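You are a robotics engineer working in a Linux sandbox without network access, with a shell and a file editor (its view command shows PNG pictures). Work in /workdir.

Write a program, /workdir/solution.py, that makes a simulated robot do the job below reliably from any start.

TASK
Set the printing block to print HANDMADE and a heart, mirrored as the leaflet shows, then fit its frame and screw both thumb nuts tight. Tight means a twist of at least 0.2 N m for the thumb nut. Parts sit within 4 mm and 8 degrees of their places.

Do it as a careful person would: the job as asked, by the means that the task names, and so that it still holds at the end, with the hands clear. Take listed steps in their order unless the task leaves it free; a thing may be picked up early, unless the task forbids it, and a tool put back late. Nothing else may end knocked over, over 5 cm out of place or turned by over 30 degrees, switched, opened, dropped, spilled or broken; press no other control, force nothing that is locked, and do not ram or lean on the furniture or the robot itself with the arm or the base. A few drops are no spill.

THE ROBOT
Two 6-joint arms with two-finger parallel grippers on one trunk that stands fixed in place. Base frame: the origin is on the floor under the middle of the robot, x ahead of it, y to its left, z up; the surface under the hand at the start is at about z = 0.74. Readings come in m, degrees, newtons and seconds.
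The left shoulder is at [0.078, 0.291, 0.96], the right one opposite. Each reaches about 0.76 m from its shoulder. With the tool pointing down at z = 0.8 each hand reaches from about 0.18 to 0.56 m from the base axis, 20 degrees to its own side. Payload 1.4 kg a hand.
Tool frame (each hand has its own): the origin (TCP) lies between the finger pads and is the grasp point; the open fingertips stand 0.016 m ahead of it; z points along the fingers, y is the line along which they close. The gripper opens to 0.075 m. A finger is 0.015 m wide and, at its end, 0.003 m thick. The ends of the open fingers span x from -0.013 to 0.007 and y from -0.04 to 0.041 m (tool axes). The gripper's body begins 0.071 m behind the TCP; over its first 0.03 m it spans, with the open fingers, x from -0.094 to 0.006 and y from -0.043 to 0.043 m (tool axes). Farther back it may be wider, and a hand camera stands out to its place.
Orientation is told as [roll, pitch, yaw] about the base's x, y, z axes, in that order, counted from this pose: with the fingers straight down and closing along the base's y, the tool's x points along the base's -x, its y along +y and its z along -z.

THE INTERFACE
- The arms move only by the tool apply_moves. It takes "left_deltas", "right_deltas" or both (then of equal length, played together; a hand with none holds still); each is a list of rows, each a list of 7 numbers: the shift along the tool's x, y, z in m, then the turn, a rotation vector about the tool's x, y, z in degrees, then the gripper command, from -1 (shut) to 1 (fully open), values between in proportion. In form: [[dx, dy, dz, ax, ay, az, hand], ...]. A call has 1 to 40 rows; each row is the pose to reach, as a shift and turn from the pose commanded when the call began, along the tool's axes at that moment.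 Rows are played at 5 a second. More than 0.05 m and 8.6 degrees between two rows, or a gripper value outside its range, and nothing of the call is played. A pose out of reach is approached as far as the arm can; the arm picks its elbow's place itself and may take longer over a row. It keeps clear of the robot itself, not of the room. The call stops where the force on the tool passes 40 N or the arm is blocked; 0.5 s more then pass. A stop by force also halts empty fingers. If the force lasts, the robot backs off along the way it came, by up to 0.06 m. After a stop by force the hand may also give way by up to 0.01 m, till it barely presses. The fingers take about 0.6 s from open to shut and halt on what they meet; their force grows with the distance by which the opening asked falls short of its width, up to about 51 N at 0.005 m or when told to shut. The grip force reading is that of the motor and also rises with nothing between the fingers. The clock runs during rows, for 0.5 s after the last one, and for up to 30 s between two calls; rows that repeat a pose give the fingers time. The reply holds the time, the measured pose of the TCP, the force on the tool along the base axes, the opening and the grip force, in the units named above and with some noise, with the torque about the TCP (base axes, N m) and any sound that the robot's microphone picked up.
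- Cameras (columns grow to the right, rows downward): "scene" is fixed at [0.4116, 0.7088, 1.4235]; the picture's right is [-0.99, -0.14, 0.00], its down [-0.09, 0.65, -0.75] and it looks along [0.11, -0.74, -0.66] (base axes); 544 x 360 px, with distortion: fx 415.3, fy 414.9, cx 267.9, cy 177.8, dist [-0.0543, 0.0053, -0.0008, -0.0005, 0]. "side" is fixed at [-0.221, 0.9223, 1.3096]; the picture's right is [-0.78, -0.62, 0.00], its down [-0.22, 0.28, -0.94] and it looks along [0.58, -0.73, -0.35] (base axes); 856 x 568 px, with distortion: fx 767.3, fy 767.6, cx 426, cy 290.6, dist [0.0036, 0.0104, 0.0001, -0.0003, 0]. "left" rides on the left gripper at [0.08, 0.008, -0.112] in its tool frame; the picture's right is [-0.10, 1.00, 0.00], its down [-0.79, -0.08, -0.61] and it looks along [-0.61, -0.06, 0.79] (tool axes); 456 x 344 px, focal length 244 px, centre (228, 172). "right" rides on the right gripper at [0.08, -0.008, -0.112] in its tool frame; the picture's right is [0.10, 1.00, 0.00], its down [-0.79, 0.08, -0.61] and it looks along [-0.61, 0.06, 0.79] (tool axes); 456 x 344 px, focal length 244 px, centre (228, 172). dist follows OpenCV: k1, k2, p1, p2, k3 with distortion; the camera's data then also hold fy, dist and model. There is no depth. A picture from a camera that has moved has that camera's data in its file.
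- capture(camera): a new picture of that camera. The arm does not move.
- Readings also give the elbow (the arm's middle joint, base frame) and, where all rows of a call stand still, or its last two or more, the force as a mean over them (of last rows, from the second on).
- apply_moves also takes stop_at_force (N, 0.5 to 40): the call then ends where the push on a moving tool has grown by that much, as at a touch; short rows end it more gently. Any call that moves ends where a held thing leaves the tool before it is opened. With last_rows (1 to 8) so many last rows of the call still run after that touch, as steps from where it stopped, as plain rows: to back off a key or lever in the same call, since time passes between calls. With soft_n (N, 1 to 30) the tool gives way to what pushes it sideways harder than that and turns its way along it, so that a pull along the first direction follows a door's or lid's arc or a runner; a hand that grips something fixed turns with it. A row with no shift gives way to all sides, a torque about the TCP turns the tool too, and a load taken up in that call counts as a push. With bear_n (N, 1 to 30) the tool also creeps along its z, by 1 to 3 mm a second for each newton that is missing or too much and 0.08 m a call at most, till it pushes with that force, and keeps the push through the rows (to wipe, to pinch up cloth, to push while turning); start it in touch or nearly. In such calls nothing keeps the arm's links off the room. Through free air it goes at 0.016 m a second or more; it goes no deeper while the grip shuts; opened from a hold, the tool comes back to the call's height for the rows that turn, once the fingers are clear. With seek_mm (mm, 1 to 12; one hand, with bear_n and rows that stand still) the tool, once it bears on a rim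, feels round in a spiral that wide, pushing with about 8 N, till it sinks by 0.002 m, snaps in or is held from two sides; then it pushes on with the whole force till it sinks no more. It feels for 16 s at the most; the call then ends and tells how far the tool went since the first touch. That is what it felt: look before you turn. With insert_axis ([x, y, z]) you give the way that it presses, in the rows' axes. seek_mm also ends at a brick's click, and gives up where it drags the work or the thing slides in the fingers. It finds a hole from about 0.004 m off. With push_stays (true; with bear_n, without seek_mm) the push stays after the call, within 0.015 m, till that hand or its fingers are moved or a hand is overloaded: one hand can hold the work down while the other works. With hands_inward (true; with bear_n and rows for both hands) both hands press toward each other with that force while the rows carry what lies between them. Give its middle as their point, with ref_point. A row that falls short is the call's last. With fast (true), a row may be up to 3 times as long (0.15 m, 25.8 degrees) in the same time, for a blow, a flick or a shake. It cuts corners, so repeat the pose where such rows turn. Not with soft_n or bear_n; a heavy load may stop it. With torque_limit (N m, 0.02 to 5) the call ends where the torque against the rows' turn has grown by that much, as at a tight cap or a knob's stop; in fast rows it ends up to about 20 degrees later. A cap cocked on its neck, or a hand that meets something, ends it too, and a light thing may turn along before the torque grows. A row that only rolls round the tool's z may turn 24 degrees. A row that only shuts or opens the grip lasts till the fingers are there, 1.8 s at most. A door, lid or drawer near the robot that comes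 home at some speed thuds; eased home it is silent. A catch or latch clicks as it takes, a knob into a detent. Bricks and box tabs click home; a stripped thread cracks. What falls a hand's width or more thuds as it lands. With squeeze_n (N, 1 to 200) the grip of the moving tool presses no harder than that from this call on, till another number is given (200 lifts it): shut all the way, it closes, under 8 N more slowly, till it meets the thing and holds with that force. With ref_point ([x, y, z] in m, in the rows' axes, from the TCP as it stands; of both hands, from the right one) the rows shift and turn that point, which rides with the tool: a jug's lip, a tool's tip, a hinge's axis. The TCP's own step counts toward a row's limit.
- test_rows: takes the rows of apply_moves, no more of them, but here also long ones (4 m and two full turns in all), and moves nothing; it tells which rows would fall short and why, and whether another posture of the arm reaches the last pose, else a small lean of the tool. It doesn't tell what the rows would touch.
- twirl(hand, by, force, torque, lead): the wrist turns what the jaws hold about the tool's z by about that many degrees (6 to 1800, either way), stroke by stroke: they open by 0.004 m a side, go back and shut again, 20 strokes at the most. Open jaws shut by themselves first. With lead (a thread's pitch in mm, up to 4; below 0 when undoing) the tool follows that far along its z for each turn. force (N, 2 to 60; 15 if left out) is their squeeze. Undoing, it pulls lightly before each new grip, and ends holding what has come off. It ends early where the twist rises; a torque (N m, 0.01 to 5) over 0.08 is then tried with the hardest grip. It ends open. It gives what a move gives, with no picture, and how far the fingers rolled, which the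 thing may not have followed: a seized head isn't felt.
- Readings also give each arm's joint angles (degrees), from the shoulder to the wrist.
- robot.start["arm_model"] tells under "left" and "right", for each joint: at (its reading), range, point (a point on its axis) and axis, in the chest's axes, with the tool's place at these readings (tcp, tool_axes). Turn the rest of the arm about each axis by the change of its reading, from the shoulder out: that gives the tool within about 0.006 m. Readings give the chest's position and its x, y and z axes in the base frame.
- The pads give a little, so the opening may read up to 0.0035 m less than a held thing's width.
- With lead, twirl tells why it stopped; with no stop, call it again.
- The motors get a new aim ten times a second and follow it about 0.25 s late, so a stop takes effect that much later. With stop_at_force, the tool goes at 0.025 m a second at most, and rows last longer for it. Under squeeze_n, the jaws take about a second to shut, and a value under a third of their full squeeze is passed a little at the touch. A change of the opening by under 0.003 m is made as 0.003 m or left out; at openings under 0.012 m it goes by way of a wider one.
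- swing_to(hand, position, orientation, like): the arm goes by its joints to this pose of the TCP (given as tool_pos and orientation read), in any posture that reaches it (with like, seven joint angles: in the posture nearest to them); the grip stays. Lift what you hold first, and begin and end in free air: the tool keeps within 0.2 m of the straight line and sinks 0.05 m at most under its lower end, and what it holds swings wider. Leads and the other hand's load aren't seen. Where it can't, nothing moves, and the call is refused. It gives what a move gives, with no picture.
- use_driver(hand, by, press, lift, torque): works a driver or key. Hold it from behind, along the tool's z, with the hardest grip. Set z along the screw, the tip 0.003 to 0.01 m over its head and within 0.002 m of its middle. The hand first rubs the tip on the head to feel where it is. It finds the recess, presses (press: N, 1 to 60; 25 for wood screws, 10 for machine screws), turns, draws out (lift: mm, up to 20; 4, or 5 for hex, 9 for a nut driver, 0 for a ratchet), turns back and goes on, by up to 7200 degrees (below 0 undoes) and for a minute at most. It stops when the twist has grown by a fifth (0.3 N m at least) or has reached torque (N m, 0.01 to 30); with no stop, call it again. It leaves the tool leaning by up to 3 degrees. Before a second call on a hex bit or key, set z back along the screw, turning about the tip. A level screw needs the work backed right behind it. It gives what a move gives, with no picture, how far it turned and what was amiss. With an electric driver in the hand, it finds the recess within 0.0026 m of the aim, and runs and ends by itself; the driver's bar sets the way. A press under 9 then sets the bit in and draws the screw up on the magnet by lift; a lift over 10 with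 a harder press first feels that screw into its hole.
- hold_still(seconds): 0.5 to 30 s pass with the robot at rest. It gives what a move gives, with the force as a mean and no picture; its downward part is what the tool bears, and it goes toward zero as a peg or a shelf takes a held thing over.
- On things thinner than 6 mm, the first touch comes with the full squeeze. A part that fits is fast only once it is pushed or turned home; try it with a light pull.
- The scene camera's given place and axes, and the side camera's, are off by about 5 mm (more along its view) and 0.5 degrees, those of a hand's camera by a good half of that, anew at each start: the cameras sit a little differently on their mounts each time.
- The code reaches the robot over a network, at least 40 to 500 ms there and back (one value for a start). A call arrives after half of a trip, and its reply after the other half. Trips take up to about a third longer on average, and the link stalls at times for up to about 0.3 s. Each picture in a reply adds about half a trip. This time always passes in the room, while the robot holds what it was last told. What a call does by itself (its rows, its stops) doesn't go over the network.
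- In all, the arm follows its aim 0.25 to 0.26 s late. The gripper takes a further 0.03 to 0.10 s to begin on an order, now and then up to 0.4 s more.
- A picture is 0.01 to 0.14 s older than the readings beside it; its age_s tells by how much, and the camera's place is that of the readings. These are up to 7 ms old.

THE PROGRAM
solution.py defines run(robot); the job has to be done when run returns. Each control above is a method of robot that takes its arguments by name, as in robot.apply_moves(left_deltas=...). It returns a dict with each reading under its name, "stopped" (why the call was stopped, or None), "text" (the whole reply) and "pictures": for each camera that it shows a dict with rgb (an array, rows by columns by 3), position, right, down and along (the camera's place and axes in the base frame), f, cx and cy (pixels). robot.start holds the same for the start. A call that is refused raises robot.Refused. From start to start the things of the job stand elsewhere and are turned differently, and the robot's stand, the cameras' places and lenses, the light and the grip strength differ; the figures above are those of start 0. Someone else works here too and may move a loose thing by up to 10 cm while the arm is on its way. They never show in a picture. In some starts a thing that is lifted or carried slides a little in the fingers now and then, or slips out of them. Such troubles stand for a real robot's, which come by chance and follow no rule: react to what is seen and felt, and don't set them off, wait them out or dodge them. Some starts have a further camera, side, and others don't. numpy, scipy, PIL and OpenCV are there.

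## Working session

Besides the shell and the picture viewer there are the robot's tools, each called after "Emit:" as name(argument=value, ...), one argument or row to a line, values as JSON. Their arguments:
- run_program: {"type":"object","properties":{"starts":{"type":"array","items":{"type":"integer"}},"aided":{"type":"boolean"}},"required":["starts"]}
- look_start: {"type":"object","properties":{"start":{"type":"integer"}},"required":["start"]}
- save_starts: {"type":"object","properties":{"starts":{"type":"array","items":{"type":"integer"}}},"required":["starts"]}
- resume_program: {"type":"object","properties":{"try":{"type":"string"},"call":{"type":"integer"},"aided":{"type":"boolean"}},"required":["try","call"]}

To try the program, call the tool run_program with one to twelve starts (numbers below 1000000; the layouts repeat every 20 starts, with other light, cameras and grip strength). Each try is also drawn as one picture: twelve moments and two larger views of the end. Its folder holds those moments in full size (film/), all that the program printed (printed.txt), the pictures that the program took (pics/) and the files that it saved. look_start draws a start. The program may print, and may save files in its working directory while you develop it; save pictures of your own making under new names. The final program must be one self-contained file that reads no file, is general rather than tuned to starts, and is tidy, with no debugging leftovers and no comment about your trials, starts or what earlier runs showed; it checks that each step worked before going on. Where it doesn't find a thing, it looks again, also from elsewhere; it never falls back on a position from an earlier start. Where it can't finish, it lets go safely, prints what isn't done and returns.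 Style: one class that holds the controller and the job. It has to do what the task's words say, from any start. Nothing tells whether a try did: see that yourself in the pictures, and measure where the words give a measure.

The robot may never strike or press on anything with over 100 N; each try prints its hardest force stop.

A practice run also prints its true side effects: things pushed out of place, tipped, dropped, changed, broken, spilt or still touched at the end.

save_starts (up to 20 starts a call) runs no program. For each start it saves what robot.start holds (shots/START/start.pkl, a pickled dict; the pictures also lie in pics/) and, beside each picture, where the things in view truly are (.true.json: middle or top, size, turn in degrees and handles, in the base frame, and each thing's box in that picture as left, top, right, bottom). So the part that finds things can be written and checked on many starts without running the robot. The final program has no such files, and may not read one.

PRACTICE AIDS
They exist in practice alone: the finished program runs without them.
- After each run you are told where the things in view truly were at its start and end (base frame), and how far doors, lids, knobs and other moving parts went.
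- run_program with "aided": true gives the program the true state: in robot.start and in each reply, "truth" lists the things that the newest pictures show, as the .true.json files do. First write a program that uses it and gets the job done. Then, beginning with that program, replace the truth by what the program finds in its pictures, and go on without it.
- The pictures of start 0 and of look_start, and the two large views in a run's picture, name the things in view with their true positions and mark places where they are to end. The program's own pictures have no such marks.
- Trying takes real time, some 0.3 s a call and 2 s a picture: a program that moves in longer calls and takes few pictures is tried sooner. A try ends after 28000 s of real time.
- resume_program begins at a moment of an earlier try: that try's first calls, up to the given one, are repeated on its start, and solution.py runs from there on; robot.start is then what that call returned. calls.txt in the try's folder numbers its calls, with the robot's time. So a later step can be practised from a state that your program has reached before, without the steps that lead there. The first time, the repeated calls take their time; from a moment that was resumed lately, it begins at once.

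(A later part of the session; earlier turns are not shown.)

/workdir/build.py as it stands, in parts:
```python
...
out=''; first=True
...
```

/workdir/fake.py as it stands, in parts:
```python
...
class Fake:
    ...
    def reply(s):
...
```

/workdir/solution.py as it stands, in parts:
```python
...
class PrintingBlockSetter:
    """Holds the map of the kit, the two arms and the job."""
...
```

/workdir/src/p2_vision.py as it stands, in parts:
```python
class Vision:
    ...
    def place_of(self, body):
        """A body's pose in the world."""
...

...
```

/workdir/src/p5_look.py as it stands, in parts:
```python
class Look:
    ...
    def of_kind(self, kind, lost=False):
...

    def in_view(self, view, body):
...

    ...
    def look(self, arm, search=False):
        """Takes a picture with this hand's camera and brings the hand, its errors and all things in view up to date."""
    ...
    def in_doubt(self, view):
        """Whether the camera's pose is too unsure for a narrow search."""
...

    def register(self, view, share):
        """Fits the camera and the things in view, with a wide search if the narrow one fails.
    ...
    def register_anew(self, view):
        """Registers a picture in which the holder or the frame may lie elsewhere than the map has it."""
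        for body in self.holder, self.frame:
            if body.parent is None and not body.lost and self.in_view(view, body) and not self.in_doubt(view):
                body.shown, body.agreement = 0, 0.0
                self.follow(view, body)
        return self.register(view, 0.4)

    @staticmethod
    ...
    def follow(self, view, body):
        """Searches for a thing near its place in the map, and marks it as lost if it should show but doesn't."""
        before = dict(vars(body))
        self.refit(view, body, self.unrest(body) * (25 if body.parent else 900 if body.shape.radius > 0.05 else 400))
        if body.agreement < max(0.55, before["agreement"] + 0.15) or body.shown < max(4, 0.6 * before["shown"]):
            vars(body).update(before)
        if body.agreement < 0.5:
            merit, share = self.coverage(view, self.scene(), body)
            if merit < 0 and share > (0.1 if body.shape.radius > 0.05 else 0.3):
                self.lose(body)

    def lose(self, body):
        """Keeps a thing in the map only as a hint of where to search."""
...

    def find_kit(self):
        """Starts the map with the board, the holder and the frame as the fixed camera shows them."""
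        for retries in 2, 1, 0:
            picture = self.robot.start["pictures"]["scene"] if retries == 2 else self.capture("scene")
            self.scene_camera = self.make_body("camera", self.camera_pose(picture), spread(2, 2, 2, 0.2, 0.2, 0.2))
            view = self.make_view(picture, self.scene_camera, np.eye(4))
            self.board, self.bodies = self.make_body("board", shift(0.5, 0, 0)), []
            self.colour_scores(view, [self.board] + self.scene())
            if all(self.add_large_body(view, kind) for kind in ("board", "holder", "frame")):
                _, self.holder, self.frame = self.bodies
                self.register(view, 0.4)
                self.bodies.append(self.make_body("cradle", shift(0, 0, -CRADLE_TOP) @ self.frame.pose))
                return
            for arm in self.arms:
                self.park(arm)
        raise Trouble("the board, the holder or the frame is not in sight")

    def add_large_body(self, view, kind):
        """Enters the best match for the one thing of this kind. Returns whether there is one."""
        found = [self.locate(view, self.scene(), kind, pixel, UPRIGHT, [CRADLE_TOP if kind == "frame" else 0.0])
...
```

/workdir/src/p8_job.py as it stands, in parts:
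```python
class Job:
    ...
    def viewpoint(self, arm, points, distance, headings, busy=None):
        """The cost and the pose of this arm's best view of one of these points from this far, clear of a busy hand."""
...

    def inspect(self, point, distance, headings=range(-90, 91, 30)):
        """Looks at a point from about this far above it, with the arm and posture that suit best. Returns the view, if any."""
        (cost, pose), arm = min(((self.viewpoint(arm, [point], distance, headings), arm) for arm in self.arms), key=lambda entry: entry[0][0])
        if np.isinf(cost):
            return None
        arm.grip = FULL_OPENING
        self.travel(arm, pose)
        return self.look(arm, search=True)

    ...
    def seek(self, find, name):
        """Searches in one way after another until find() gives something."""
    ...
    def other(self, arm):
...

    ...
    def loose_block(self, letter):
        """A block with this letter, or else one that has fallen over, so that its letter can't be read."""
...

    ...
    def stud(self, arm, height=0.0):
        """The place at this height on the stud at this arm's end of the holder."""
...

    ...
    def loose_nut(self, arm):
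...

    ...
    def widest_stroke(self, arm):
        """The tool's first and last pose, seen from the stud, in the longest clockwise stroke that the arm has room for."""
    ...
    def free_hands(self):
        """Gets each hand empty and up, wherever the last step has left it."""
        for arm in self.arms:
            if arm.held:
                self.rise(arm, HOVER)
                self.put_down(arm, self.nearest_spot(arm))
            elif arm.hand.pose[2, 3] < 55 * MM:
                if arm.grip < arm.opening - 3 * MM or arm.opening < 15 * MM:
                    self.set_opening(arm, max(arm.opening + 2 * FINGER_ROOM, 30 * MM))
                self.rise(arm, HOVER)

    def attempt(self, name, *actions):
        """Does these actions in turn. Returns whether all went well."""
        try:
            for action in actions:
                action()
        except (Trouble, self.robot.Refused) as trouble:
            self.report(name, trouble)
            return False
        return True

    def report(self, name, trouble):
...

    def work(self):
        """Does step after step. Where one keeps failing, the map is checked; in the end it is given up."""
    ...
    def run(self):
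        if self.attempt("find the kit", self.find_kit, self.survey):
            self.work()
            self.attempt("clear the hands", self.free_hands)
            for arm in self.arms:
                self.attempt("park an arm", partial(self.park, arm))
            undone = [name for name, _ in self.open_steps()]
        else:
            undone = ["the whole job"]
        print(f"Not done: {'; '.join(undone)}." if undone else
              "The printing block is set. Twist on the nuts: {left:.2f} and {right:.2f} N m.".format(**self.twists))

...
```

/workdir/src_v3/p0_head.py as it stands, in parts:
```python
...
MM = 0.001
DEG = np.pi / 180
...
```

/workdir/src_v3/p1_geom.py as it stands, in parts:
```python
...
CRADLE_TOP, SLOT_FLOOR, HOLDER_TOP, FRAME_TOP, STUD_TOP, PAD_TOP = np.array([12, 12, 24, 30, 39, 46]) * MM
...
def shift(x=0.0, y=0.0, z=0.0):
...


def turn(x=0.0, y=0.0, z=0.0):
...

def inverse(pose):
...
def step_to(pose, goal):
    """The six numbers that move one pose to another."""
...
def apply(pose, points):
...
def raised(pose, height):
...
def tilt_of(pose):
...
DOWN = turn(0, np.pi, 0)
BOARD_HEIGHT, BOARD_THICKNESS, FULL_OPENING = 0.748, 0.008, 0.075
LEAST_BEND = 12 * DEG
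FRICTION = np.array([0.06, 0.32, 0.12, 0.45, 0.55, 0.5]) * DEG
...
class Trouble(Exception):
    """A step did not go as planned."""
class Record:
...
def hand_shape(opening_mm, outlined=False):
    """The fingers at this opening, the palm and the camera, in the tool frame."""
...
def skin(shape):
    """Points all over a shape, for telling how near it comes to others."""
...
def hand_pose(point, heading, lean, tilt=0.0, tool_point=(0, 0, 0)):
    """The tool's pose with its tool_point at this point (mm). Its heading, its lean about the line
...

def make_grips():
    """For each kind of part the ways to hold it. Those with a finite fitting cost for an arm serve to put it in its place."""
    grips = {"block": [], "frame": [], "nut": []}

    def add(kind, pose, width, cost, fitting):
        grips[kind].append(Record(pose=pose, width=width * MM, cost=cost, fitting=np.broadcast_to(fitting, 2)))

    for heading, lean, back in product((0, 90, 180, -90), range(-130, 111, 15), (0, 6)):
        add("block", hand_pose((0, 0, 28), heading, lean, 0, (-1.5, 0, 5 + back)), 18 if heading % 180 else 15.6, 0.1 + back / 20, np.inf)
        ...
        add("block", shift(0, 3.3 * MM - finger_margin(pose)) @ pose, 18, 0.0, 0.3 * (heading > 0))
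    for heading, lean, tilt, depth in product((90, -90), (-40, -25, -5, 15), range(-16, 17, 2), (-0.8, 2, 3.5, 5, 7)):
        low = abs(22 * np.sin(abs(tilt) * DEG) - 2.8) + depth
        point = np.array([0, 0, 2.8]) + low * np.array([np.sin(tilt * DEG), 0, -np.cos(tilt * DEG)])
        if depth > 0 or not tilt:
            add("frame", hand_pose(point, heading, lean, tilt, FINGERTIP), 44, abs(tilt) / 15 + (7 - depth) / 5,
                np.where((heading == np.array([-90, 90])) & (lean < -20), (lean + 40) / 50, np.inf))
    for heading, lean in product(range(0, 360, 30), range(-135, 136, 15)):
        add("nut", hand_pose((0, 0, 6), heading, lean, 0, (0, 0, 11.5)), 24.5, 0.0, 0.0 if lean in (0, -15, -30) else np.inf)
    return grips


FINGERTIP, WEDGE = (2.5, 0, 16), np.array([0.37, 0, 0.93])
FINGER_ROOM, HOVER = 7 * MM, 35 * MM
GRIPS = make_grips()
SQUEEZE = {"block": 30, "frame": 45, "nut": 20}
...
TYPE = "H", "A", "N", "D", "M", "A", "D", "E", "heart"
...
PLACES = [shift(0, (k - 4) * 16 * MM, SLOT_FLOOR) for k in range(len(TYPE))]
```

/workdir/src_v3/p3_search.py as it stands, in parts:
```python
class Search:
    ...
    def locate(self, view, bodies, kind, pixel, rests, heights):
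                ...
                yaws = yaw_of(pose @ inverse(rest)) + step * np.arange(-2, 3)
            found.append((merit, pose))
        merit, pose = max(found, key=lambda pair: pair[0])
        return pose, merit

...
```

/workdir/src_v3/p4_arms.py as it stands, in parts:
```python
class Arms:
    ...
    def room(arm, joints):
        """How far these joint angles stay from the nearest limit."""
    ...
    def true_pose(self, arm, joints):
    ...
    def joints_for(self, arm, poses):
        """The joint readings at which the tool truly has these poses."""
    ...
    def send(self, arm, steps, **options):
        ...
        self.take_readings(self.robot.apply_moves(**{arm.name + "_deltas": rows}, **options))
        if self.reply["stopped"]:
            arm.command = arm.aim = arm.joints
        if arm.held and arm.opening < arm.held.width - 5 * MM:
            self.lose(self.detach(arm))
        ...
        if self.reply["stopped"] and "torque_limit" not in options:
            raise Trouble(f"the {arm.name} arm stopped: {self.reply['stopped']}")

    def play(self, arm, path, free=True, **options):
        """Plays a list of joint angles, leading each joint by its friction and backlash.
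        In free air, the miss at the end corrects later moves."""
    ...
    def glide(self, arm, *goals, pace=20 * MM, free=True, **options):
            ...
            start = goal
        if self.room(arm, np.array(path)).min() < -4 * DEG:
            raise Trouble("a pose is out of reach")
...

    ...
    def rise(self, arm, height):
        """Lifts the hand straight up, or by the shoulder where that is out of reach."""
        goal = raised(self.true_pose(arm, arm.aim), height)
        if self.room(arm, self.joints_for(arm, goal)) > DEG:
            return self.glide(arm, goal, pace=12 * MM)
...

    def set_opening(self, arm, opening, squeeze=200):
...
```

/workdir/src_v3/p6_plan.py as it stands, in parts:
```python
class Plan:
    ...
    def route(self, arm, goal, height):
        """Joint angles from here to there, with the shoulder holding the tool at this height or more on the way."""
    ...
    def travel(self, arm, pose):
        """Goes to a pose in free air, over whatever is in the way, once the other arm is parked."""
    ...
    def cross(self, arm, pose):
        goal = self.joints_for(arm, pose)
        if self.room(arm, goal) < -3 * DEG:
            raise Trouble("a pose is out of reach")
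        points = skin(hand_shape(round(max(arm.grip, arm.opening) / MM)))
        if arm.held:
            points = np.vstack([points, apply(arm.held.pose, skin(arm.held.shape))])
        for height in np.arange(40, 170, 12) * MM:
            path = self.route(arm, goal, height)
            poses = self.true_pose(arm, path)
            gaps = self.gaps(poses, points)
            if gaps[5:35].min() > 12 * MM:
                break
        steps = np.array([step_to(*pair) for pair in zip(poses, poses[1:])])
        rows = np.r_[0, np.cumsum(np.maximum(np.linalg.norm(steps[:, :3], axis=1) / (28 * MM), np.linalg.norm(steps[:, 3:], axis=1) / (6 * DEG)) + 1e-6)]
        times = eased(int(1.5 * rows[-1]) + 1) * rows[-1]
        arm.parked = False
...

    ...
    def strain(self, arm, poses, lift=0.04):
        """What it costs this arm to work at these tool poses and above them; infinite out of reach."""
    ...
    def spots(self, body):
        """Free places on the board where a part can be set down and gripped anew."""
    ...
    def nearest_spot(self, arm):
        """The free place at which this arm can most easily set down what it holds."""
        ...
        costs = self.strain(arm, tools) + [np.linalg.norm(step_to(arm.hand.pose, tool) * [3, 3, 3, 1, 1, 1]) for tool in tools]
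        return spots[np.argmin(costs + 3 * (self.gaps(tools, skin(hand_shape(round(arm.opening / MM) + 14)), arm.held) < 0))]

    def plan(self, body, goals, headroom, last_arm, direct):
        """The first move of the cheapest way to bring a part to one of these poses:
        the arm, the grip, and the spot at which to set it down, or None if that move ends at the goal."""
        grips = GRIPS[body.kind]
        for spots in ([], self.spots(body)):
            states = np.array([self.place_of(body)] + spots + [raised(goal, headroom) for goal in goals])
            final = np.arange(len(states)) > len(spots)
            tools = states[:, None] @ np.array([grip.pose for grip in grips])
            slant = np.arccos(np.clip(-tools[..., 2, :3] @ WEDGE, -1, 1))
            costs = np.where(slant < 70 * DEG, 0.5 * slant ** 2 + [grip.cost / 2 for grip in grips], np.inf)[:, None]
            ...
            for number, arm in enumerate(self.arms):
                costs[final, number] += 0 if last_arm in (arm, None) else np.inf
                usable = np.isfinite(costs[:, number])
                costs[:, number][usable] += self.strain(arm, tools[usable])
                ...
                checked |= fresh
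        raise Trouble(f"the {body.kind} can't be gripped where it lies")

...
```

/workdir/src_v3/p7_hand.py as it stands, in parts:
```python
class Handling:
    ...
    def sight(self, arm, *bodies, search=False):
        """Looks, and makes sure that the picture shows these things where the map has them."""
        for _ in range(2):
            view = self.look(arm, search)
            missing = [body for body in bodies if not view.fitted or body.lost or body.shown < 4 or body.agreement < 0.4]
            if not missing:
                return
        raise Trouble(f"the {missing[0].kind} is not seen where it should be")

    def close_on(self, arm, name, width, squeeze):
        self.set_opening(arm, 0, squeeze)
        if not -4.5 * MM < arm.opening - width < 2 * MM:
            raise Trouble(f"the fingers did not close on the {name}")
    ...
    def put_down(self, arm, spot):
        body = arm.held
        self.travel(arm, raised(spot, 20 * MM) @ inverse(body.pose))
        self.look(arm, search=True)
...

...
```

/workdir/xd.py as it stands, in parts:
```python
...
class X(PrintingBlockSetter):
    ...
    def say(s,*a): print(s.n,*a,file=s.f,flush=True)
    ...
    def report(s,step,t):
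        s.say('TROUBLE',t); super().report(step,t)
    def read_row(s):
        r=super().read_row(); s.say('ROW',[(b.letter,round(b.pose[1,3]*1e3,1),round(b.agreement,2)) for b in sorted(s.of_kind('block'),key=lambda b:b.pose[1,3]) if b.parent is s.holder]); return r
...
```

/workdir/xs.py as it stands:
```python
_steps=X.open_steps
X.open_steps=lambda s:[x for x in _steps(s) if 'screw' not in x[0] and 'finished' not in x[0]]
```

```bash
cd /workdir && cp -r src src_v4 && python3 - <<'E'
import re
def sub(f,a,b,n=1):
    s=open('src/'+f).read(); assert s.count(a)>=1,(f,a); assert n==0 or s.count(a)==n,(f,a,s.count(a)); open('src/'+f,'w').write(s.replace(a,b))
# geometry
sub('p1_geom.py','LEAST_BEND = 12 * DEG','LEAST_BEND = 19 * DEG')
sub('p1_geom.py','''        add("nut", hand_pose((0, 0, 6), heading, lean, 0, (0, 0, 11.5)), 24.5, 0.0, 0.0 if lean in (0, -15, -30) else np.inf)
''','''        pose = hand_pose((0, 0, 6), heading, lean, 0, (0, 0, 11.5))
        lift = max(0, 1.5 * MM - apply(pose, hand_shape(25).corners)[:, 2].min()) if abs(lean) < 35 else 0
        add("nut", raised(pose, lift), 24.5, 0.0, 0.0 if lean in (0, -15, -30) else np.inf)
''')
sub('p1_geom.py','''FINGER_ROOM, HOVER = 7 * MM, 35 * MM
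''','''FINGER_ROOM, HOVER, TRAVEL_HEIGHT = 7 * MM, 35 * MM, 70 * MM
APPROACHES = {"block": shift(0, 9 * MM, 22 * MM) @ turn(0, -15 * DEG, 0)}
''')
# arms
sub('p4_arms.py','''        if self.reply["stopped"]:
            arm.command = arm.aim = arm.joints
''','''        fell_short = "out of reach" in self.reply["text"]
        if self.reply["stopped"] or fell_short:
            arm.command = arm.aim = arm.joints
''')
sub('p4_arms.py','''            raise Trouble(f"the {arm.name} arm stopped: {self.reply['stopped']}")
''','''            raise Trouble(f"the {arm.name} arm stopped: {self.reply['stopped']}")
        if fell_short:
            raise Trouble(f"the {arm.name} arm fell short of a pose")
''')
sub('p4_arms.py','''        if self.room(arm, np.array(path)).min() < -4 * DEG:''','''        if self.room(arm, np.array(path)).min() < min(DEG, self.room(arm, arm.aim) - 0.5 * DEG):''')
sub('p4_arms.py','''        if self.room(arm, self.joints_for(arm, goal)) > DEG:''','''        if self.room(arm, self.joints_for(arm, goal)) > 2 * DEG:''')
# plan
sub('p6_plan.py','''        if self.room(arm, goal) < -3 * DEG:''','''        if self.room(arm, goal) < DEG:''')
sub('p6_plan.py','''        points = skin(hand_shape(round(max(arm.grip, arm.opening) / MM)))
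        if arm.held:
            points = np.vstack([points, apply(arm.held.pose, skin(arm.held.shape))])
        for height in np.arange(40, 170, 12) * MM:
            path = self.route(arm, goal, height)
            poses = self.true_pose(arm, path)
            gaps = self.gaps(poses, points)
            if gaps[5:35].min() > 12 * MM:
                break
        steps = np.array([step_to(*pair) for pair in zip(poses, poses[1:])])
        rows = np.r_[0, np.cumsum(np.maximum(np.linalg.norm(steps[:, :3], axis=1) / (28 * MM), np.linalg.norm(steps[:, 3:], axis=1) / (6 * DEG)) + 1e-6)]
''','''        points, clear = arm.hand.shape.corners, TRAVEL_HEIGHT + 15 * MM * (arm.held is self.frame)
        if arm.held:
            points = np.vstack([points, apply(arm.held.pose, arm.held.shape.corners)])
        for height in np.arange(80, 200, 8) * MM:
            path = self.route(arm, goal, height)
            poses = self.true_pose(arm, path)
            if (points @ poses[5:35, 2, :3].T + poses[5:35, 2, 3]).min() > clear:
                break
        steps = np.array([step_to(*pair) for pair in zip(poses, poses[1:])])
        lengths = np.max([np.linalg.norm(steps[:, :3], axis=1) / (28 * MM), np.linalg.norm(steps[:, 3:], axis=1) / (6 * DEG),
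                          np.abs(np.diff(path[:, :5], axis=0)).max(1) / (5 * DEG)], axis=0)
        rows = np.r_[0, np.cumsum(lengths + 1e-6)]
''')
sub('p6_plan.py','''            tools = states[:, None] @ np.array([grip.pose for grip in grips])
''','''            tools = states[:, None] @ holds
            approaches = states[final, None] @ APPROACHES.get(body.kind, np.eye(4)) @ holds
''')
sub('p6_plan.py','''        grips = GRIPS[body.kind]
        for spots''','''        grips = GRIPS[body.kind]
        holds = np.array([grip.pose for grip in grips])
        for spots''')
sub('p6_plan.py','''                costs[final, number] += 0 if last_arm in (arm, None) else np.inf
''','''                costs[final, number] += self.strain(arm, approaches, 0.028) / 2 if last_arm in (arm, None) else np.inf
''')
sub('p6_plan.py','''        raise Trouble(f"the {body.kind} can't be gripped where it lies")''','''        self.lose(body)
        raise Trouble(f"the {body.kind} can't be gripped where it seems to lie")''')
# look
sub('p5_look.py','''        for body in self.holder, self.frame:
            if body.parent is None and not body.lost and self.in_view(view, body) and not self.in_doubt(view):
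                body.shown, body.agreement = 0, 0.0
                self.follow(view, body)
        return self.register(view, 0.4)
''','''        saved = {body: dict(vars(body)) for body in (self.holder, self.frame)}
        for body in saved:
            if body.parent is None and not body.lost and self.in_view(view, body) and not self.in_doubt(view):
                body.shown, body.agreement = 0, 0.0
                self.follow(view, body)
        if not self.register(view, 0.4):
            for body, values in saved.items():
                vars(body).update(values)
        return view.fitted
''')
sub('p3_search.py','''            found.append((merit, pose))
''','''            found.append((merit - 0.1 * (rest[2, 2] < 0.9), pose))
''')
# hand
sub('p7_hand.py','''        """Looks, and makes sure that the picture shows these things where the map has them."""
''','''        """Looks, and makes sure that the picture shows these things where the map has them; if not, they count as lost."""
''')
sub('p7_hand.py','''body.shown < 4 or body.agreement < 0.4]
            if not missing:
                return
''','''body.shown < 4
                       or body.agreement < (0.3 if body is arm.held else 0.4)]
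            if not missing:
                return
        for body in missing:
            if not any(body is other.held for other in self.arms):
                self.lose(body)
''')
sub('p7_hand.py','''        self.rise(arm, HOVER)

    def put_down''','''        self.rise(arm, HOVER)
        if body.kind == "frame":
            self.sight(arm, body)

    def put_down''')
sub('p7_hand.py','''self.travel(arm, raised(spot, 20 * MM) @ inverse(body.pose))''','''self.travel(arm, raised(spot, HOVER) @ inverse(body.pose))''')
# job
sub('p8_job.py','''        for arm in self.arms:
            arm.grip = FULL_OPENING
            for x, y, z, lean in (-60, 120, 130, 0), (0, 215, 110, 0), (70, 215, 90, -20):
                self.travel(arm, self.board.pose @ hand_pose((x - 45, y * arm.side, z), 0, lean))
                self.look(arm, search=True)
''','''        for arm in self.arms:
            for x, y, distance in (-80, 120, 0.13), (-30, 215, 0.11), (45, 215, 0.09):
                self.inspect(apply(self.board.pose, (x * MM, y * MM * arm.side, 0)), distance, (0,), [arm])
''')
sub('p8_job.py','''    def inspect(self, point, distance, headings=range(-90, 91, 30)):
        """Looks at a point from about this far above it, with the arm and posture that suit best. Returns the view, if any."""
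        (cost, pose), arm = min(((self.viewpoint(arm, [point], distance, headings), arm) for arm in self.arms), key=lambda entry: entry[0][0])
        if np.isinf(cost):
''','''    def inspect(self, point, distance, headings=range(-90, 91, 30), arms=None):
        """Looks at a point from about this far above it, with the empty hand and posture that suit best. Returns the view, if any."""
        views = [(*self.viewpoint(arm, [point], distance, headings), arm) for arm in arms or self.arms if not arm.held]
        cost, pose, arm = min(views, key=lambda entry: entry[0], default=(np.inf, None, None))
        if np.isinf(cost):
''')
sub('p8_job.py','''                self.rise(arm, HOVER)
                self.put_down(arm, self.nearest_spot(arm))
            elif arm.hand.pose[2, 3] < 55 * MM:
                if arm.grip < arm.opening - 3 * MM or arm.opening < 15 * MM:
                    self.set_opening(arm, max(arm.opening + 2 * FINGER_ROOM, 30 * MM))
                self.rise(arm, HOVER)
''','''                self.rise(arm, HOVER)
            elif arm.hand.pose[2, 3] < 55 * MM:
                if arm.grip < arm.opening - 3 * MM or arm.opening < 15 * MM:
                    self.set_opening(arm, max(arm.opening + 2 * FINGER_ROOM, 30 * MM))
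                self.rise(arm, HOVER)
        for arm in self.arms:
            if arm.held:
                self.seek(lambda: not self.holder.lost, "holder")
                self.put_down(arm, self.nearest_spot(arm))
''')
sub('p8_job.py','''        except (Trouble, self.robot.Refused) as trouble:''','''        except (Trouble, self.robot.Refused, ValueError, IndexError, cv2.error) as trouble:''')
sub('p8_job.py','''        if self.attempt("find the kit", self.find_kit, self.survey):
            self.work()''','''        if self.attempt("find the kit", self.find_kit):
            self.attempt("look over the board", self.survey)
            self.work()''')
s=open('xd.py').read()
s=s.replace("""        s.say('TROUBLE',t); super().report(step,t)""","""        s.say('TROUBLE',t); super().report(step,t)
        if not isinstance(t,Trouble): traceback.print_exc(file=sys.stdout)""")
open('xd.py','w').write(s)
E
python3 build.py xd.py xs.py
cat > t21.py <<'E'
"""plans for every part in every layout, offline"""
exec(open('fake.py').read().split("if __name__")[0])
np.set_printoptions(precision=0,suppress=True,linewidth=200)
for n in map(int,sys.argv[1:]):
    f=Fake(n); s=PrintingBlockSetter(f); s.bodies=f.B; s.board,_,s.holder,s.frame=f.B[:4]; out=[]
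    def do(b,goals,*a):
        t=''
        for k in range(4):
            try: arm,g,spot=s.plan(b,goals,*a)
            except Trouble: return t+'FAIL'
            T=s.place_of(b)@g.pose; t+=arm.name[0]+'%.0f'%(tilt_of(T@DOWN)/DEG)+('(%.1f)'%g.cost if b.kind=='frame' else '')
            if spot is None: return t
            b.pose=spot; t+='>'
    for b in s.of_kind('block'): b.sureness=1
    for k,l in enumerate(TYPE):
        b=s.loose_block(l); out.append(l+':'+do(b,[s.holder.pose@PLACES[k]],0,None,True)); b.pose=PLACES[k]; b.parent=s.holder
    out.append('F:'+do(s.frame,[raised(s.holder.pose,HOLDER_TOP)],.014,None,True)); s.frame.pose=shift(0,0,.024); s.frame.parent=s.holder
    turns=np.array([turn(0,0,y*DEG) for y in range(0,360,30)])
    for a in s.arms:
        b=s.loose_nut(a); out.append('n:'+do(b,list(s.stud(a,STUD_TOP)@turns),.01,a,True)); p,q=s.widest_stroke(a); out.append('%.0f'%(step_to(p,q)[5]/DEG))
        pose=s.holder.pose@hand_pose((0,95*a.side,9),-90*a.side,-25,0,FINGERTIP); out.append('h%.0f'%(min(s.room(a,s.joints_for(a,raised(pose,h))) for h in (0,HOVER))/DEG))
    sv=[[np.isfinite(s.viewpoint(a,[apply(s.board.pose,(x*MM,y*MM*a.side,0))],d,(0,))[0]) for x,y,d in((-80,120,.13),(-30,215,.11),(45,215,.09))] for a in s.arms]
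    print(n,s.holder.pose[:2,3]*1e3,*out,'' if np.all(sv) else sv)
E
python3 t21.py $(seq 0 19)
```

```text
0 [478.  76.] H:r25>l25 A:l25 N:l25 D:l25 M:l40 A:r25>l25 D:r40>l25 E:r25>l25 heart:l25 F:l41(0.7) n:l15 -170 h43 n:r30 -170 h35 
1 [492.  23.] H:r25>l40 A:l40 N:l25 D:l25 M:r25 A:r25 D:r40>l25 E:r25>l25 heart:l25 F:l43(2.1) n:l30 -170 h42 n:r30 -170 h40 
2 [479.  82.] H:r25>l25 A:l25 N:l25 D:l25 M:l40 A:r25>l25 D:r25>l25 E:r25>l25 heart:l25 F:l41(0.7) n:l30 -170 h40 n:r30 -170 h36 
3 [474.   6.] H:r25 A:l25 N:l25 D:l25 M:r25 A:r25 D:r25>l25 E:r25 heart:l25 F:l41(1.2) n:l30 -170 h47 n:r30 -170 h43 
4 [478.  47.] H:r25 A:l25 N:l25 D:l25 M:r25 A:r25>l25 D:r25>l25 E:r25>l25 heart:l25 F:l41(1.2) n:l30 -170 h44 n:r30 -170 h42 
5 [473.  53.] H:r25>l25 A:l25 N:l25 D:l25 M:r25 A:r25>l25 D:r40>l25 E:r25>l25 heart:l25 F:l41(0.5) n:l15 -170 h47 n:r30 -170 h40 
6 [478.  54.] H:r25 A:l25 N:l25 D:l25 M:r25 A:r25>l25 D:r25>l25 E:r25>l25 heart:l25 F:l41(1.2) n:l30 -170 h43 n:r30 -170 h42 
7 [477.  82.] H:r25>l25 A:l25 N:l25 D:l25 M:l40 A:r25>l25 D:r25>l25 E:r25>l25 heart:l25 F:l41(0.7) n:l15 -170 h40 n:r30 -170 h37 
8 [488.  79.] H:r25>l25 A:l25 N:l25 D:l25 M:r25>l25 A:r25>l25 D:r40>l25 E:r25>l25 heart:l25 F:l41(1.2) n:l30 -170 h43 n:r30 -170 h29 
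9 [467.  84.] H:r25 A:l25 N:l25 D:l25 M:l40 A:r25>l25 D:r25>l25 E:r25>l25 heart:l25 F:l41(0.5) n:l15 -170 h41 n:r30 -170 h39 
10 [478.  86.] H:r25>l25 A:l25 N:l25 D:l25 M:l40 A:r25>l25 D:r25>l25 E:r25>l25 heart:l25 F:l41(0.7) n:l15 -170 h41 n:r30 -170 h34 
11 [469.  71.] H:r25>l25 A:l25 N:l25 D:l25 M:l40 A:r25>l25 D:r25>l25 E:r25>l25 heart:l25 F:l41(0.5) n:l15 -170 h45 n:r30 -170 h39 
12 [471.  60.] H:r25 A:l25 N:l25 D:l25 M:r25 A:r25>l25 D:r25>l25 E:r25>l25 heart:l25 F:l41(0.7) n:l15 -170 h43 n:r30 -170 h44 
13 [467.  38.] H:r25 A:l25 N:l25 D:l25 M:r25 A:r25 D:r25 E:r25>l25 heart:l25 F:l41(0.7) n:l30 -170 h44 n:r30 -170 h48 
14 [471.  66.] H:r25 A:l25 N:l25 D:l25 M:l40 A:r25>l25 D:r25>l25 E:r25>l25 heart:l25 F:l41(0.7) n:l15 -170 h42 n:r30 -170 h42 
15 [470.  83.] H:r25>l25 A:l25 N:l25 D:l25 M:l40 A:r25>l25 D:r40>l25 E:r25>l25 heart:l25 F:l41(0.5) n:l15 -170 h45 n:r30 -170 h35 
16 [491.  58.] H:r25>l40 A:l25 N:l25 D:l25 M:r25>l25 A:r25>l25 D:r40>l25 E:r25>l25 heart:l25 F:l42(1.6) n:l30 -170 h43 n:r30 -170 h32 
17 [469.  61.] H:r25>l25 A:l25 N:l25 D:l25 M:r25 A:r25>l25 D:r40>l25 E:r25>l25 heart:l25 F:l41(0.5) n:l15 -170 h48 n:r30 -170 h40 
18 [486.  44.] H:r25>l40 A:l25 N:l25 D:l25 M:r25 A:r25>l25 D:r40>l25 E:r25>l25 heart:l25 F:l42(1.6) n:l30 -170 h43 n:r30 -170 h39 
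19 [485.  25.] H:r25>l40 A:l25 N:l25 D:l25 M:r25 A:r25 D:r40>l25 E:r25>l25 heart:l25 F:l41(1.2) n:l30 -170 h46 n:r30 -170 h39 
```

```bash
cd /workdir && python3 - <<'E'
def sub(f,a,b,n=1):
    s=open('src/'+f).read(); assert s.count(a)>=1,(f,a); assert n==0 or s.count(a)==n,(f,a,s.count(a)); open('src/'+f,'w').write(s.replace(a,b))
sub('p1_geom.py','''    for heading, lean, tilt, depth in product((90, -90), (-40, -25, -5, 15), range(-16, 17, 2), (-0.8, 2, 3.5, 5, 7)):
        low = abs(22 * np.sin(abs(tilt) * DEG) - 2.8) + depth
        point = np.array([0, 0, 2.8]) + low''','''    for heading, lean, tilt, depth, aside in product((90, -90), (-40, -25, -5, 15), range(-16, 17, 2), (-0.8, 2, 3.5, 5, 7), (0, 25)):
        low = abs(22 * np.sin(abs(tilt) * DEG) - 2.8) + depth
        point = np.array([0, -aside * np.sign(heading), 2.8]) + low''')
sub('p1_geom.py','''abs(tilt) / 15 + (7 - depth) / 5,''','''abs(tilt) / 15 + (7 - depth) / 5 + aside / 20,''')
E
python3 build.py xd.py xs.py; sed -i 's/^    def do(b,goals/    for b in f.B: b.pose=shift(float(os.environ.get("DX",0))*MM)@b.pose\n    def do(b,goals/' t21.py; for d in 0 8 16 24; do DX=$d python3 t21.py 1 16 8; done
```

```text
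1 [492.  23.] H:r25>l40 A:l40 N:l25 D:l25 M:r25 A:r25 D:r40>l25 E:r25>l25 heart:l25 F:l43(2.1) n:l30 -170 h42 n:r30 -170 h40 
16 [491.  58.] H:r25>l40 A:l25 N:l25 D:l25 M:r25>l25 A:r25>l25 D:r40>l25 E:r25>l25 heart:l25 F:l42(1.6) n:l30 -170 h43 n:r30 -170 h32 
8 [488.  79.] H:r25>l25 A:l25 N:l25 D:l25 M:r25>l25 A:r25>l25 D:r40>l25 E:r25>l25 heart:l25 F:l41(1.2) n:l30 -170 h43 n:r30 -170 h29 
1 [500.  23.] H:r25>l40 A:l40 N:l25>l40 D:l25 M:r25 A:r25>l40 D:r40>l40 E:r25>l25 heart:l25 F:l43(3.3) n:l30 -170 h40 n:r30 -170 h37 
16 [499.  58.] H:r25>l40 A:l25 N:l25 D:l25 M:r25>l25 A:r25>l25 D:r25>r25>l25 E:r25>l25 heart:l25 F:l43(2.1) n:l30 -170 h42 n:r30 -170 h28 
8 [496.  79.] H:r40>l25 A:l25 N:l25 D:l25 M:r25>l25 A:r25>l25 D:r55>l25 E:r25>l25 heart:l25 F:l42(1.6) n:l30 -170 h42 n:r30 -160 h25 
1 [508.  23.] H:r25>l40 A:l40 N:l25>l40 D:l40 M:r25>l40 A:r25>l40 D:r25>r25>l40 E:r25>l40 heart:l25 F:FAIL n:l30 -170 h39 n:r30 -170 h33 
16 [507.  58.] H:r40>l40 A:l25 N:l25>l40 D:l25 M:r25>l25 A:r25>l25 D:r25>r25>l25 E:r25>l25 heart:l25 F:l43(2.1) n:l30 -170 h40 n:r30 -170 h24 
8 [504.  79.] H:r40>l40 A:l25 N:l25>l25 D:l25 M:r25>l25 A:r25>l25 D:r25>r25>l25 E:r25>l25 heart:l25 F:l43(2.1) n:l30 -170 h40 n:r30 -150 h21 
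1 [516.  23.] H:r25>l40 A:l40 N:l25>l40 D:l40 M:r25>l40 A:r25>l40 D:r25>r25>l40 E:r25>l40 heart:l25 F:FAIL n:l30 -170 h36 n:r30 -170 h30 
16 [515.  58.] H:r40>l40 A:l40 N:l25>l40 D:l25 M:r25>l25 A:r25>l25 D:r25>r25>l40 E:r25>l25 heart:l25 F:FAIL n:l30 -170 h39 n:r30 -150 h19 
8 [512.  79.] H:r40>l40 A:l25 N:l25>l25 D:l25 M:r25>l25 A:r25>l25 D:r25>r25>l25 E:r25>l25 heart:l25 F:l43(3.3) n:l30 -170 h39 n:r30 -130 h16 
```

```bash
cd /workdir && timeout 570 python3 fake.py 8 2>&1 | tail -30; grep -E "STEP|TROUBLE" tmp/fake/trace.txt | head -40
```

```text
FAKE hit call 111 left block holderNone -3.2
FAKE release block M at [-0.  -0.3 11.2] drop -0.8 tilt 0.1
FAKE release block A at [ -83.1 -160.1   -0.8] drop -0.8 tilt 0.1
FAKE hit call 138 left block holderNone -3.1
FAKE release block A at [-0.  15.7 11.3] drop -0.7 tilt 0.1
FAKE release block D at [ -55.1 -140.1   -0.9] drop -0.9 tilt 0.1
FAKE hit call 165 left block holderNone -3.2
FAKE release block D at [-0.1 31.6 11.2] drop -0.8 tilt 0.1
FAKE release block E at [ -82.9 -160.    -0.9] drop -0.9 tilt 0.2
FAKE hit call 192 left block holderNone -3.2
FAKE release block E at [-0.1 47.5 11.4] drop -0.6 tilt 0.2
FAKE hit call 208 left block holderNone -3.2
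FAKE hit call 209 left block holderNone -2.5
FAKE release block heart at [-0.1 62.4 11.2] drop -0.8 tilt 0.1
An attempt to fit the frame failed: the frame is not seen where it should be.
FAKE release frame None at [65.9  0.  12.4] drop 12.4 tilt 0.0
An attempt to fit the frame failed: the frame can't be gripped where it seems to lie.
An attempt to fit the frame failed: the frame can't be gripped where it seems to lie.
An attempt to fit the frame failed: the frame can't be gripped where it seems to lie.
An attempt to fit the frame failed: the frame can't be gripped where it seems to lie.
An attempt to fit the frame failed: the frame can't be gripped where it seems to lie.
An attempt to fit the frame failed: the frame can't be gripped where it seems to lie.
An attempt to fit the frame failed: the frame can't be gripped where it seems to lie.
An attempt to fit the frame failed: the frame can't be gripped where it seems to lie.
An attempt to fit the frame failed: the frame can't be gripped where it seems to lie.
An attempt to fit the frame failed: the frame can't be gripped where it seems to lie.
An attempt to fit the frame failed: the frame can't be gripped where it seems to lie.
Not done: fit the frame; set the left nut on its stud; set the right nut on its stud.
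calls 280 pics 88 cpu 585
FAKE end 280 calls 89 pics 565 s
0 STEP find the kit t0 wall 1
0 STEP look over the board t0 wall 1
14 STEP set the H in place 1 t23 wall 19
25 STEP set the H in place 1 t40 wall 25
42 STEP set the A in place 2 t80 wall 50
58 STEP set the N in place 3 t113 wall 65
72 STEP set the D in place 4 t139 wall 76
88 STEP set the M in place 5 t168 wall 88
100 STEP set the M in place 5 t190 wall 92
115 STEP set the A in place 6 t223 wall 104
127 STEP set the A in place 6 t247 wall 107
142 STEP set the D in place 7 t280 wall 118
154 STEP set the D in place 7 t306 wall 125
169 STEP set the E in place 8 t341 wall 134
181 STEP set the E in place 8 t368 wall 141
196 STEP set the heart in place 9 t403 wall 151
212 STEP check the row t442 wall 166
214 STEP fit the frame t448 wall 169
222 TROUBLE the frame is not seen where it should be
222 STEP fit the frame t459 wall 177
229 TROUBLE the frame can't be gripped where it seems to lie
229 STEP fit the frame t469 wall 199
233 TROUBLE the frame can't be gripped where it seems to lie
233 STEP fit the frame t482 wall 219
235 TROUBLE the frame can't be gripped where it seems to lie
235 STEP fit the frame t483 wall 238
237 TROUBLE the frame can't be gripped where it seems to lie
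237 STEP fit the frame t484 wall 258
252 STEP fit the frame t509 wall 278
252 TROUBLE the frame can't be gripped where it seems to lie
252 STEP fit the frame t509 wall 285
255 TROUBLE the frame can't be gripped where it seems to lie
255 STEP fit the frame t520 wall 304
257 TROUBLE the frame can't be gripped where it seems to lie
257 STEP fit the frame t521 wall 324
272 STEP fit the frame t546 wall 345
272 TROUBLE the frame can't be gripped where it seems to lie
272 STEP fit the frame t546 wall 351
275 TROUBLE the frame can't be gripped where it seems to lie
275 STEP fit the frame t557 wall 371
```

```bash
cd /workdir && awk '$1>=214 && $1<=233' tmp/fake/trace.txt | cut -c1-260
```

```text
214 look 61 l True 232 0.73 inn [ 0.   0.  -0.1 -0.   0.   0. ] 6.0s  
214 ROW [('H', -62.6, 0.88), ('A', -48.5, 0.93), ('N', -32.4, 0.93), ('D', -16.4, 0.91), ('M', -0.2, 0.92), ('A', 15.7, 0.94), ('D', 31.6, 0.92), ('E', 47.8, 0.91), ('heart', 62.4, 0.94)]
214 STEP fit the frame t448 wall 169
214 PLAN frame None left psi -92 slant 41 tilt 10 cost 0.67 None 0.5s
215   move l 28 t454 miss [-0.   0.  -0.1  0.   0.   0. ] open 58.0 F [0 0 0] Tz 0  
216 look 62 l True 128 0.94 inn [-0.   0.  -0.   0.  -0.1  0. ] 4.0s  
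217   move l 6 t455 miss [ 0.   0.1 -0.1  0.  -0.   0. ] open 58.0 F [0 0 0] Tz 0  
218   move l 2 t456 miss [-0.  0. -0.  0. -0.  0.] open 58.0 F [0 0 0] Tz 0  
219   move l 2 t457 miss [-0.  0. -0.  0. -0.  0.] open 43.3 F [0 0 0] Tz 0  
220   move l 6 t459 miss [ 0.   0.  -0.1  0.  -0.  -0. ] open 43.3 F [0 0 0] Tz 0  
221 look 63 l True 131 0.73 inn [-0.1 -0.1  0.1 -0.   0.  -0. ] 4.3s ('held', 60, 0.3, array([ 0. , -0.1, -0.1, -0.1, -0. , -0. ])) [('frame', None, 60, 0.3, False)]
222 look 64 l True 131 0.71 inn [-0. -0. -0. -0. -0.  0.] 3.9s ('held', 60, 0.27, array([-0., -0.,  0.,  0.,  0.,  0.])) [('frame', None, 60, 0.27, False)]
222 TROUBLE the frame is not seen where it should be
222 STEP fit the frame t459 wall 177
223   move l 7 t461 miss [ 0.1 -0.   0.3 -0.  -0.   0. ] open 43.3 F [0 0 0] Tz 0  
224   move l 19 t465 miss [-0.1 -0.  -0.1 -0.   0.   0. ] open 43.3 F [0 0 0] Tz 0  
225 look 65 l True 85 0.59 inn [ 0.   0.  -0.1  0.  -0.1  0.1] 5.3s ('held', 52, 0.33, array([ 0., -0.,  0.,  0.,  0., -0.])) [('holder', None, 17, 0.59, False), ('frame', None, 52, 0.33, False)]
226   move l 6 t467 miss [-0.2 -0.3 -0.2  0.   0.   0. ] open 43.3 F [0 0 0] Tz 0  
227   move l 2 t468 miss [-0.2 -0.3 -0.2  0.   0.   0. ] open 57.3 F [0 0 0] Tz 0  
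228   move l 6 t469 miss [-0.2 -0.3 -0.2  0.1 -0.   0.1] open 57.3 F [0 0 0] Tz 0  
229 look 66 l True 139 0.96 inn [-0.   0.3  0.2 -0.   0.1 -0.1] 4.0s  
229 TROUBLE the frame can't be gripped where it seems to lie
229 STEP fit the frame t469 wall 199
230   move l 6 t471 miss [-0.2 -0.1 -0.2  0.1  0.1  0.1] open 57.3 F [0 0 0] Tz 0  
231   move l 40 t480 miss [ 0.2  0.3  0.1 -0.1 -0.1 -0. ] open 75.0 F [0 0 0] Tz 0  
232   move l 8 t482 miss [ 0.2  0.3  0.1 -0.  -0.1 -0.1] open 75.0 F [0 0 0] Tz 0  
233 look 67 l True 100 1.0 inn [-0.1 -0.1 -0.1 -0.1 -0.  -0. ] 6.4s  
233 TROUBLE the frame can't be gripped where it seems to lie
233 STEP fit the frame t482 wall 219
```

```bash
cd /workdir && grep -h "held" runs/023_start[457]/trace.txt | awk '$1>210 && $1<262' | cut -c1-170 | head -24; python3 - <<'E'
def sub(f,a,b,n=1):
    s=open('src/'+f).read(); assert s.count(a)>=1,(f,a); assert n==0 or s.count(a)==n,(f,a,s.count(a)); open('src/'+f,'w').write(s.replace(a,b))
sub('p7_hand.py','''        if body.kind == "frame":
            self.sight(arm, body)
''','''        if body.kind == "frame":
            self.look(arm)
''')
sub('p1_geom.py','''        if depth > 0 or not tilt:
            add("frame", hand_pose(point, heading, lean, tilt, FINGERTIP), 44, abs(tilt) / 15 + (7 - depth) / 5 + aside / 20,
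''','''        pose = hand_pose(point, heading, lean, tilt, FINGERTIP)
        if depth or abs(tilt) < 3:
            add("frame", pose if depth else above_floor(pose, 58, 0.6 * MM), 44, abs(tilt) / 15 + (7 - depth) / 5 + aside / 20,
''')
sub('p1_geom.py','(-0.8, 2, 3.5, 5, 7)','(0, 2, 3.5, 5, 7)')
sub('p1_geom.py','''        lift = max(0, 1.5 * MM - apply(pose, hand_shape(25).corners)[:, 2].min()) if abs(lean) < 35 else 0
        add("nut", raised(pose, lift), 24.5, 0.0, 0.0 if lean in (0, -15, -30) else np.inf)
''','''        add("nut", above_floor(pose, 25, 1.5 * MM) if abs(lean) < 35 else pose, 24.5, 0.0, 0.0 if lean in (0, -15, -30) else np.inf)
''')
sub('p1_geom.py','''def make_grips():''','''def above_floor(grip, opening_mm, gap):
    """The grip, raised until the hand stays this far above the plane on which the part stands."""
    return raised(grip, max(0, gap - apply(grip, hand_shape(opening_mm).corners)[:, 2].min()))


def make_grips():''')
sub('p6_plan.py','''        return spots[np.argmin(costs + 3 * (self.gaps(tools, skin(hand_shape(round(arm.opening / MM) + 14)), arm.held) < 0))]''',
'''        costs += 3 * (self.gaps(tools, skin(hand_shape(round(arm.opening / MM) + 14)), arm.held) < 0) + 2 * (spots[:, 2, 3] < MM)
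        return spots[np.argmin(costs)]''')
E
python3 build.py xd.py xs.py; cat > t22.py <<'E'
exec(open('fake.py').read().split("if __name__")[0])
f=Fake(8); s=PrintingBlockSetter(f); s.bodies=f.B; s.board,_,s.holder,s.frame=f.B[:4]
for x,y,a in (66,0,0),(-80,0,0),(66,50,3),(-75,-100,20):
    s.frame.pose=s.holder.pose@shift(x*MM,y*MM)@turn(0,0,a*DEG); s.frame.lost=False
    for b in s.of_kind('nut')+s.of_kind('block'): b.lost=True
    try: arm,g,spot=s.plan(s.frame,[raised(s.holder.pose,HOLDER_TOP)],.014,None,True); T=s.frame.pose@g.pose; print(arm.name,tilt_of(T@DOWN)/DEG,g.cost,spot)
    except Trouble as t: print(t)
E
python3 t22.py
```

```text
222 look 58 l True 106 0.83 inn [-0.1 -0.1  0.   0.1 -0.   0.1] 0.4s ('held', 52, 0.65, array([ 0. ,  0.1, -0.2,  0.3,  0.1,  0.2])) 
228 look 60 l True 111 0.82 inn [-0.3 -0.2 -0.5  0.  -0.   0. ] 0.1s ('held', 54, 0.86, array([-0.3, -0.1,  0.7, -0.1, -0.2, -0. ])) 
234 look 62 l True 106 0.8 inn [ 0.1 -0.1  1.1 -0.1 -0.1  0. ] 0.3s ('held', 52, 0.89, array([ 0.8, -1.6,  0.3,  0. ,  0.1, -0.1])) [('nut', None, 12, 0.6, False)]
237 look 64 l True 89 0.82 inn [ 0.1  0.2 -0.8  0.  -0.   0. ] 0.1s ('held', 41, 0.86, array([-0.5, -1. , -0.1, -0.3, -0.2,  0. ])) 
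251 look 68 l True 112 0.8 inn [ 0.5 -0.  -0.4  0.  -0.1  0.1] 0.6s ('held', 62, 0.57, array([ 0.5, -0.1,  0.5,  0.2,  0.1, -0.1])) [('frame', None, 62, 0.57, False)]
254 look 70 l True 114 0.8 inn [ 0.1  0.1  0.2  0.  -0.1  0.1] 0.6s ('held', 62, 0.54, array([-1.1, -1.2, -0.9,  0.2, -0.1,  0. ])) [('frame', None, 62, 0.54, False)]
257 look 72 l True 103 0.83 inn [-0.3 -0.4 -0.4 -0.1  0.  -0.1] 0.6s ('held', 50, 0.68, array([-0.8, -0.9, -0.4,  0.2, -0.1,  0. ])) 
261 look 74 l True 113 0.87 inn [-0.3 -0.5  0.   0.   0.1  0. ] 0.6s ('held', 60, 0.55, array([-0.2, -0.8, -0.2, -0.1, -0.2, -0. ])) [('frame', None, 60, 0.55, False)]
222 look 61 l True 234 0.94 inn [-0.2  0.   0.3  0.1  0.1 -0. ] 0.1s ('held', 11, 0.82, array([-0.2,  0.2, -0.4, -0. ,  0.4, -0. ])) 
224 look 62 l True 254 0.96 inn [ 0.4  0.1  0.4 -0.1 -0.1  0.1] 0.1s ('held', 11, 1.0, array([-0.1, -0. , -0.1,  0. , -0.2, -0.1])) 
240 look 66 l True 112 0.82 inn [-0.4 -0.1 -0.2  0.2 -0.   0. ] 0.4s ('held', 54, 0.52, array([0.1, 0.2, 0.2, 0.2, 0. , 0.3])) [('frame', None, 54, 0.52, False)]
246 look 68 l True 117 0.79 inn [-0.3  0.7 -0.4 -0.1 -0.1  0.1] 0.5s ('held', 59, 0.65, array([-0.6, -0.1,  0.4, -0. , -0.3,  0.2])) [('nut', None, 14, 0.48, False)]
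249 look 70 l True 108 0.8 inn [-0.  -0.6  0.1  0.   0.   0. ] 0.4s ('held', 54, 0.43, array([-0.9, -1.3, -0.1,  0.1,  0.2,  0.1])) [('frame', None, 54, 0.43, False)]
253 look 72 l True 111 0.8 inn [-0.3 -0.6 -0.1 -0.1 -0.  -0. ] 0.4s ('held', 56, 0.5, array([-0.5, -0.7,  0.2,  0.1, -0.2, -0. ])) [('frame', None, 56, 0.5, False), ('nut
256 look 74 l True 84 0.86 inn [ 0.5  0.5  0.9 -0.1 -0.3  0.1] 0.1s ('held', 37, 0.77, array([-0.5, -0.6,  0.2, -0.1, -0.1, -0. ])) 
213 look 57 l True 207 0.94 inn [ 0.1 -0.4  0.   0.1  0.   0. ] 0.3s ('held', 13, 1.0, array([ 0. , -0.2, -0.2, -0.2,  0.4, -0.2])) 
215 look 58 l True 236 0.94 inn [ 0.2 -0.3  0.3 -0.1 -0.  -0.1] 0.1s ('held', 12, 1.0, array([ 0.2,  0. , -0.1, -0.2,  0.4,  0.2])) 
229 look 61 l True 231 0.9 inn [-0.1 -0.2  0.2  0.1  0.1  0. ] 0.1s ('held', 15, 0.87, array([ 0.3, -0.1,  0.7, -0.1, -1.3,  0.1])) 
231 look 62 l True 234 0.94 inn [ 0.1 -0.5  0.2 -0.1  0.1 -0.1] 0.1s ('held', 12, 0.92, array([-0.1, -0. ,  0.1, -0. , -0.2,  0. ])) 
247 look 66 l True 119 0.76 inn [-0.1 -0.5 -0.2  0.1  0.   0.1] 0.5s ('held', 57, 0.66, array([ 0.8, -0.3,  0.2,  0.1,  0.1,  0. ])) 
250 look 68 l True 111 0.78 inn [-0.3 -0.3  0.1 -0.  -0.1  0. ] 0.5s ('held', 56, 0.55, array([ 0.2, -0.1, -0.1, -0.2,  0.1,  0.1])) [('frame', None, 56, 0.55, False)]
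254 look 71 l True 97 0.91 inn [-0.   0.1 -0.2  0.   0.1  0. ] 0.5s ('held', 45, 0.62, array([-0.4, -0.3, -0.2,  0.2,  0.1, -0.1])) 
258 look 73 l True 103 0.87 inn [-0.3 -0.1  0.1  0.  -0.   0. ] 0.4s ('held', 51, 0.54, array([-0.1, -0.7, -0.1,  0.2, -0.1, -0.3])) [('frame', None, 51, 0.54, False)]
261 look 75 l True 83 0.92 inn [ 0.2 -0.1  0.3 -0.1 -0.1  0. ] 0.1s ('held', 35, 0.78, array([-0.1, -0.8,  0.3, -0. , -0. , -0.1])) 
left 40.00000000000002 1.4 None
left 40.00000000000002 1.4 None
left 40.04157784923158 1.5333333333333332 None
left 40.00000000000002 1.4 None
```

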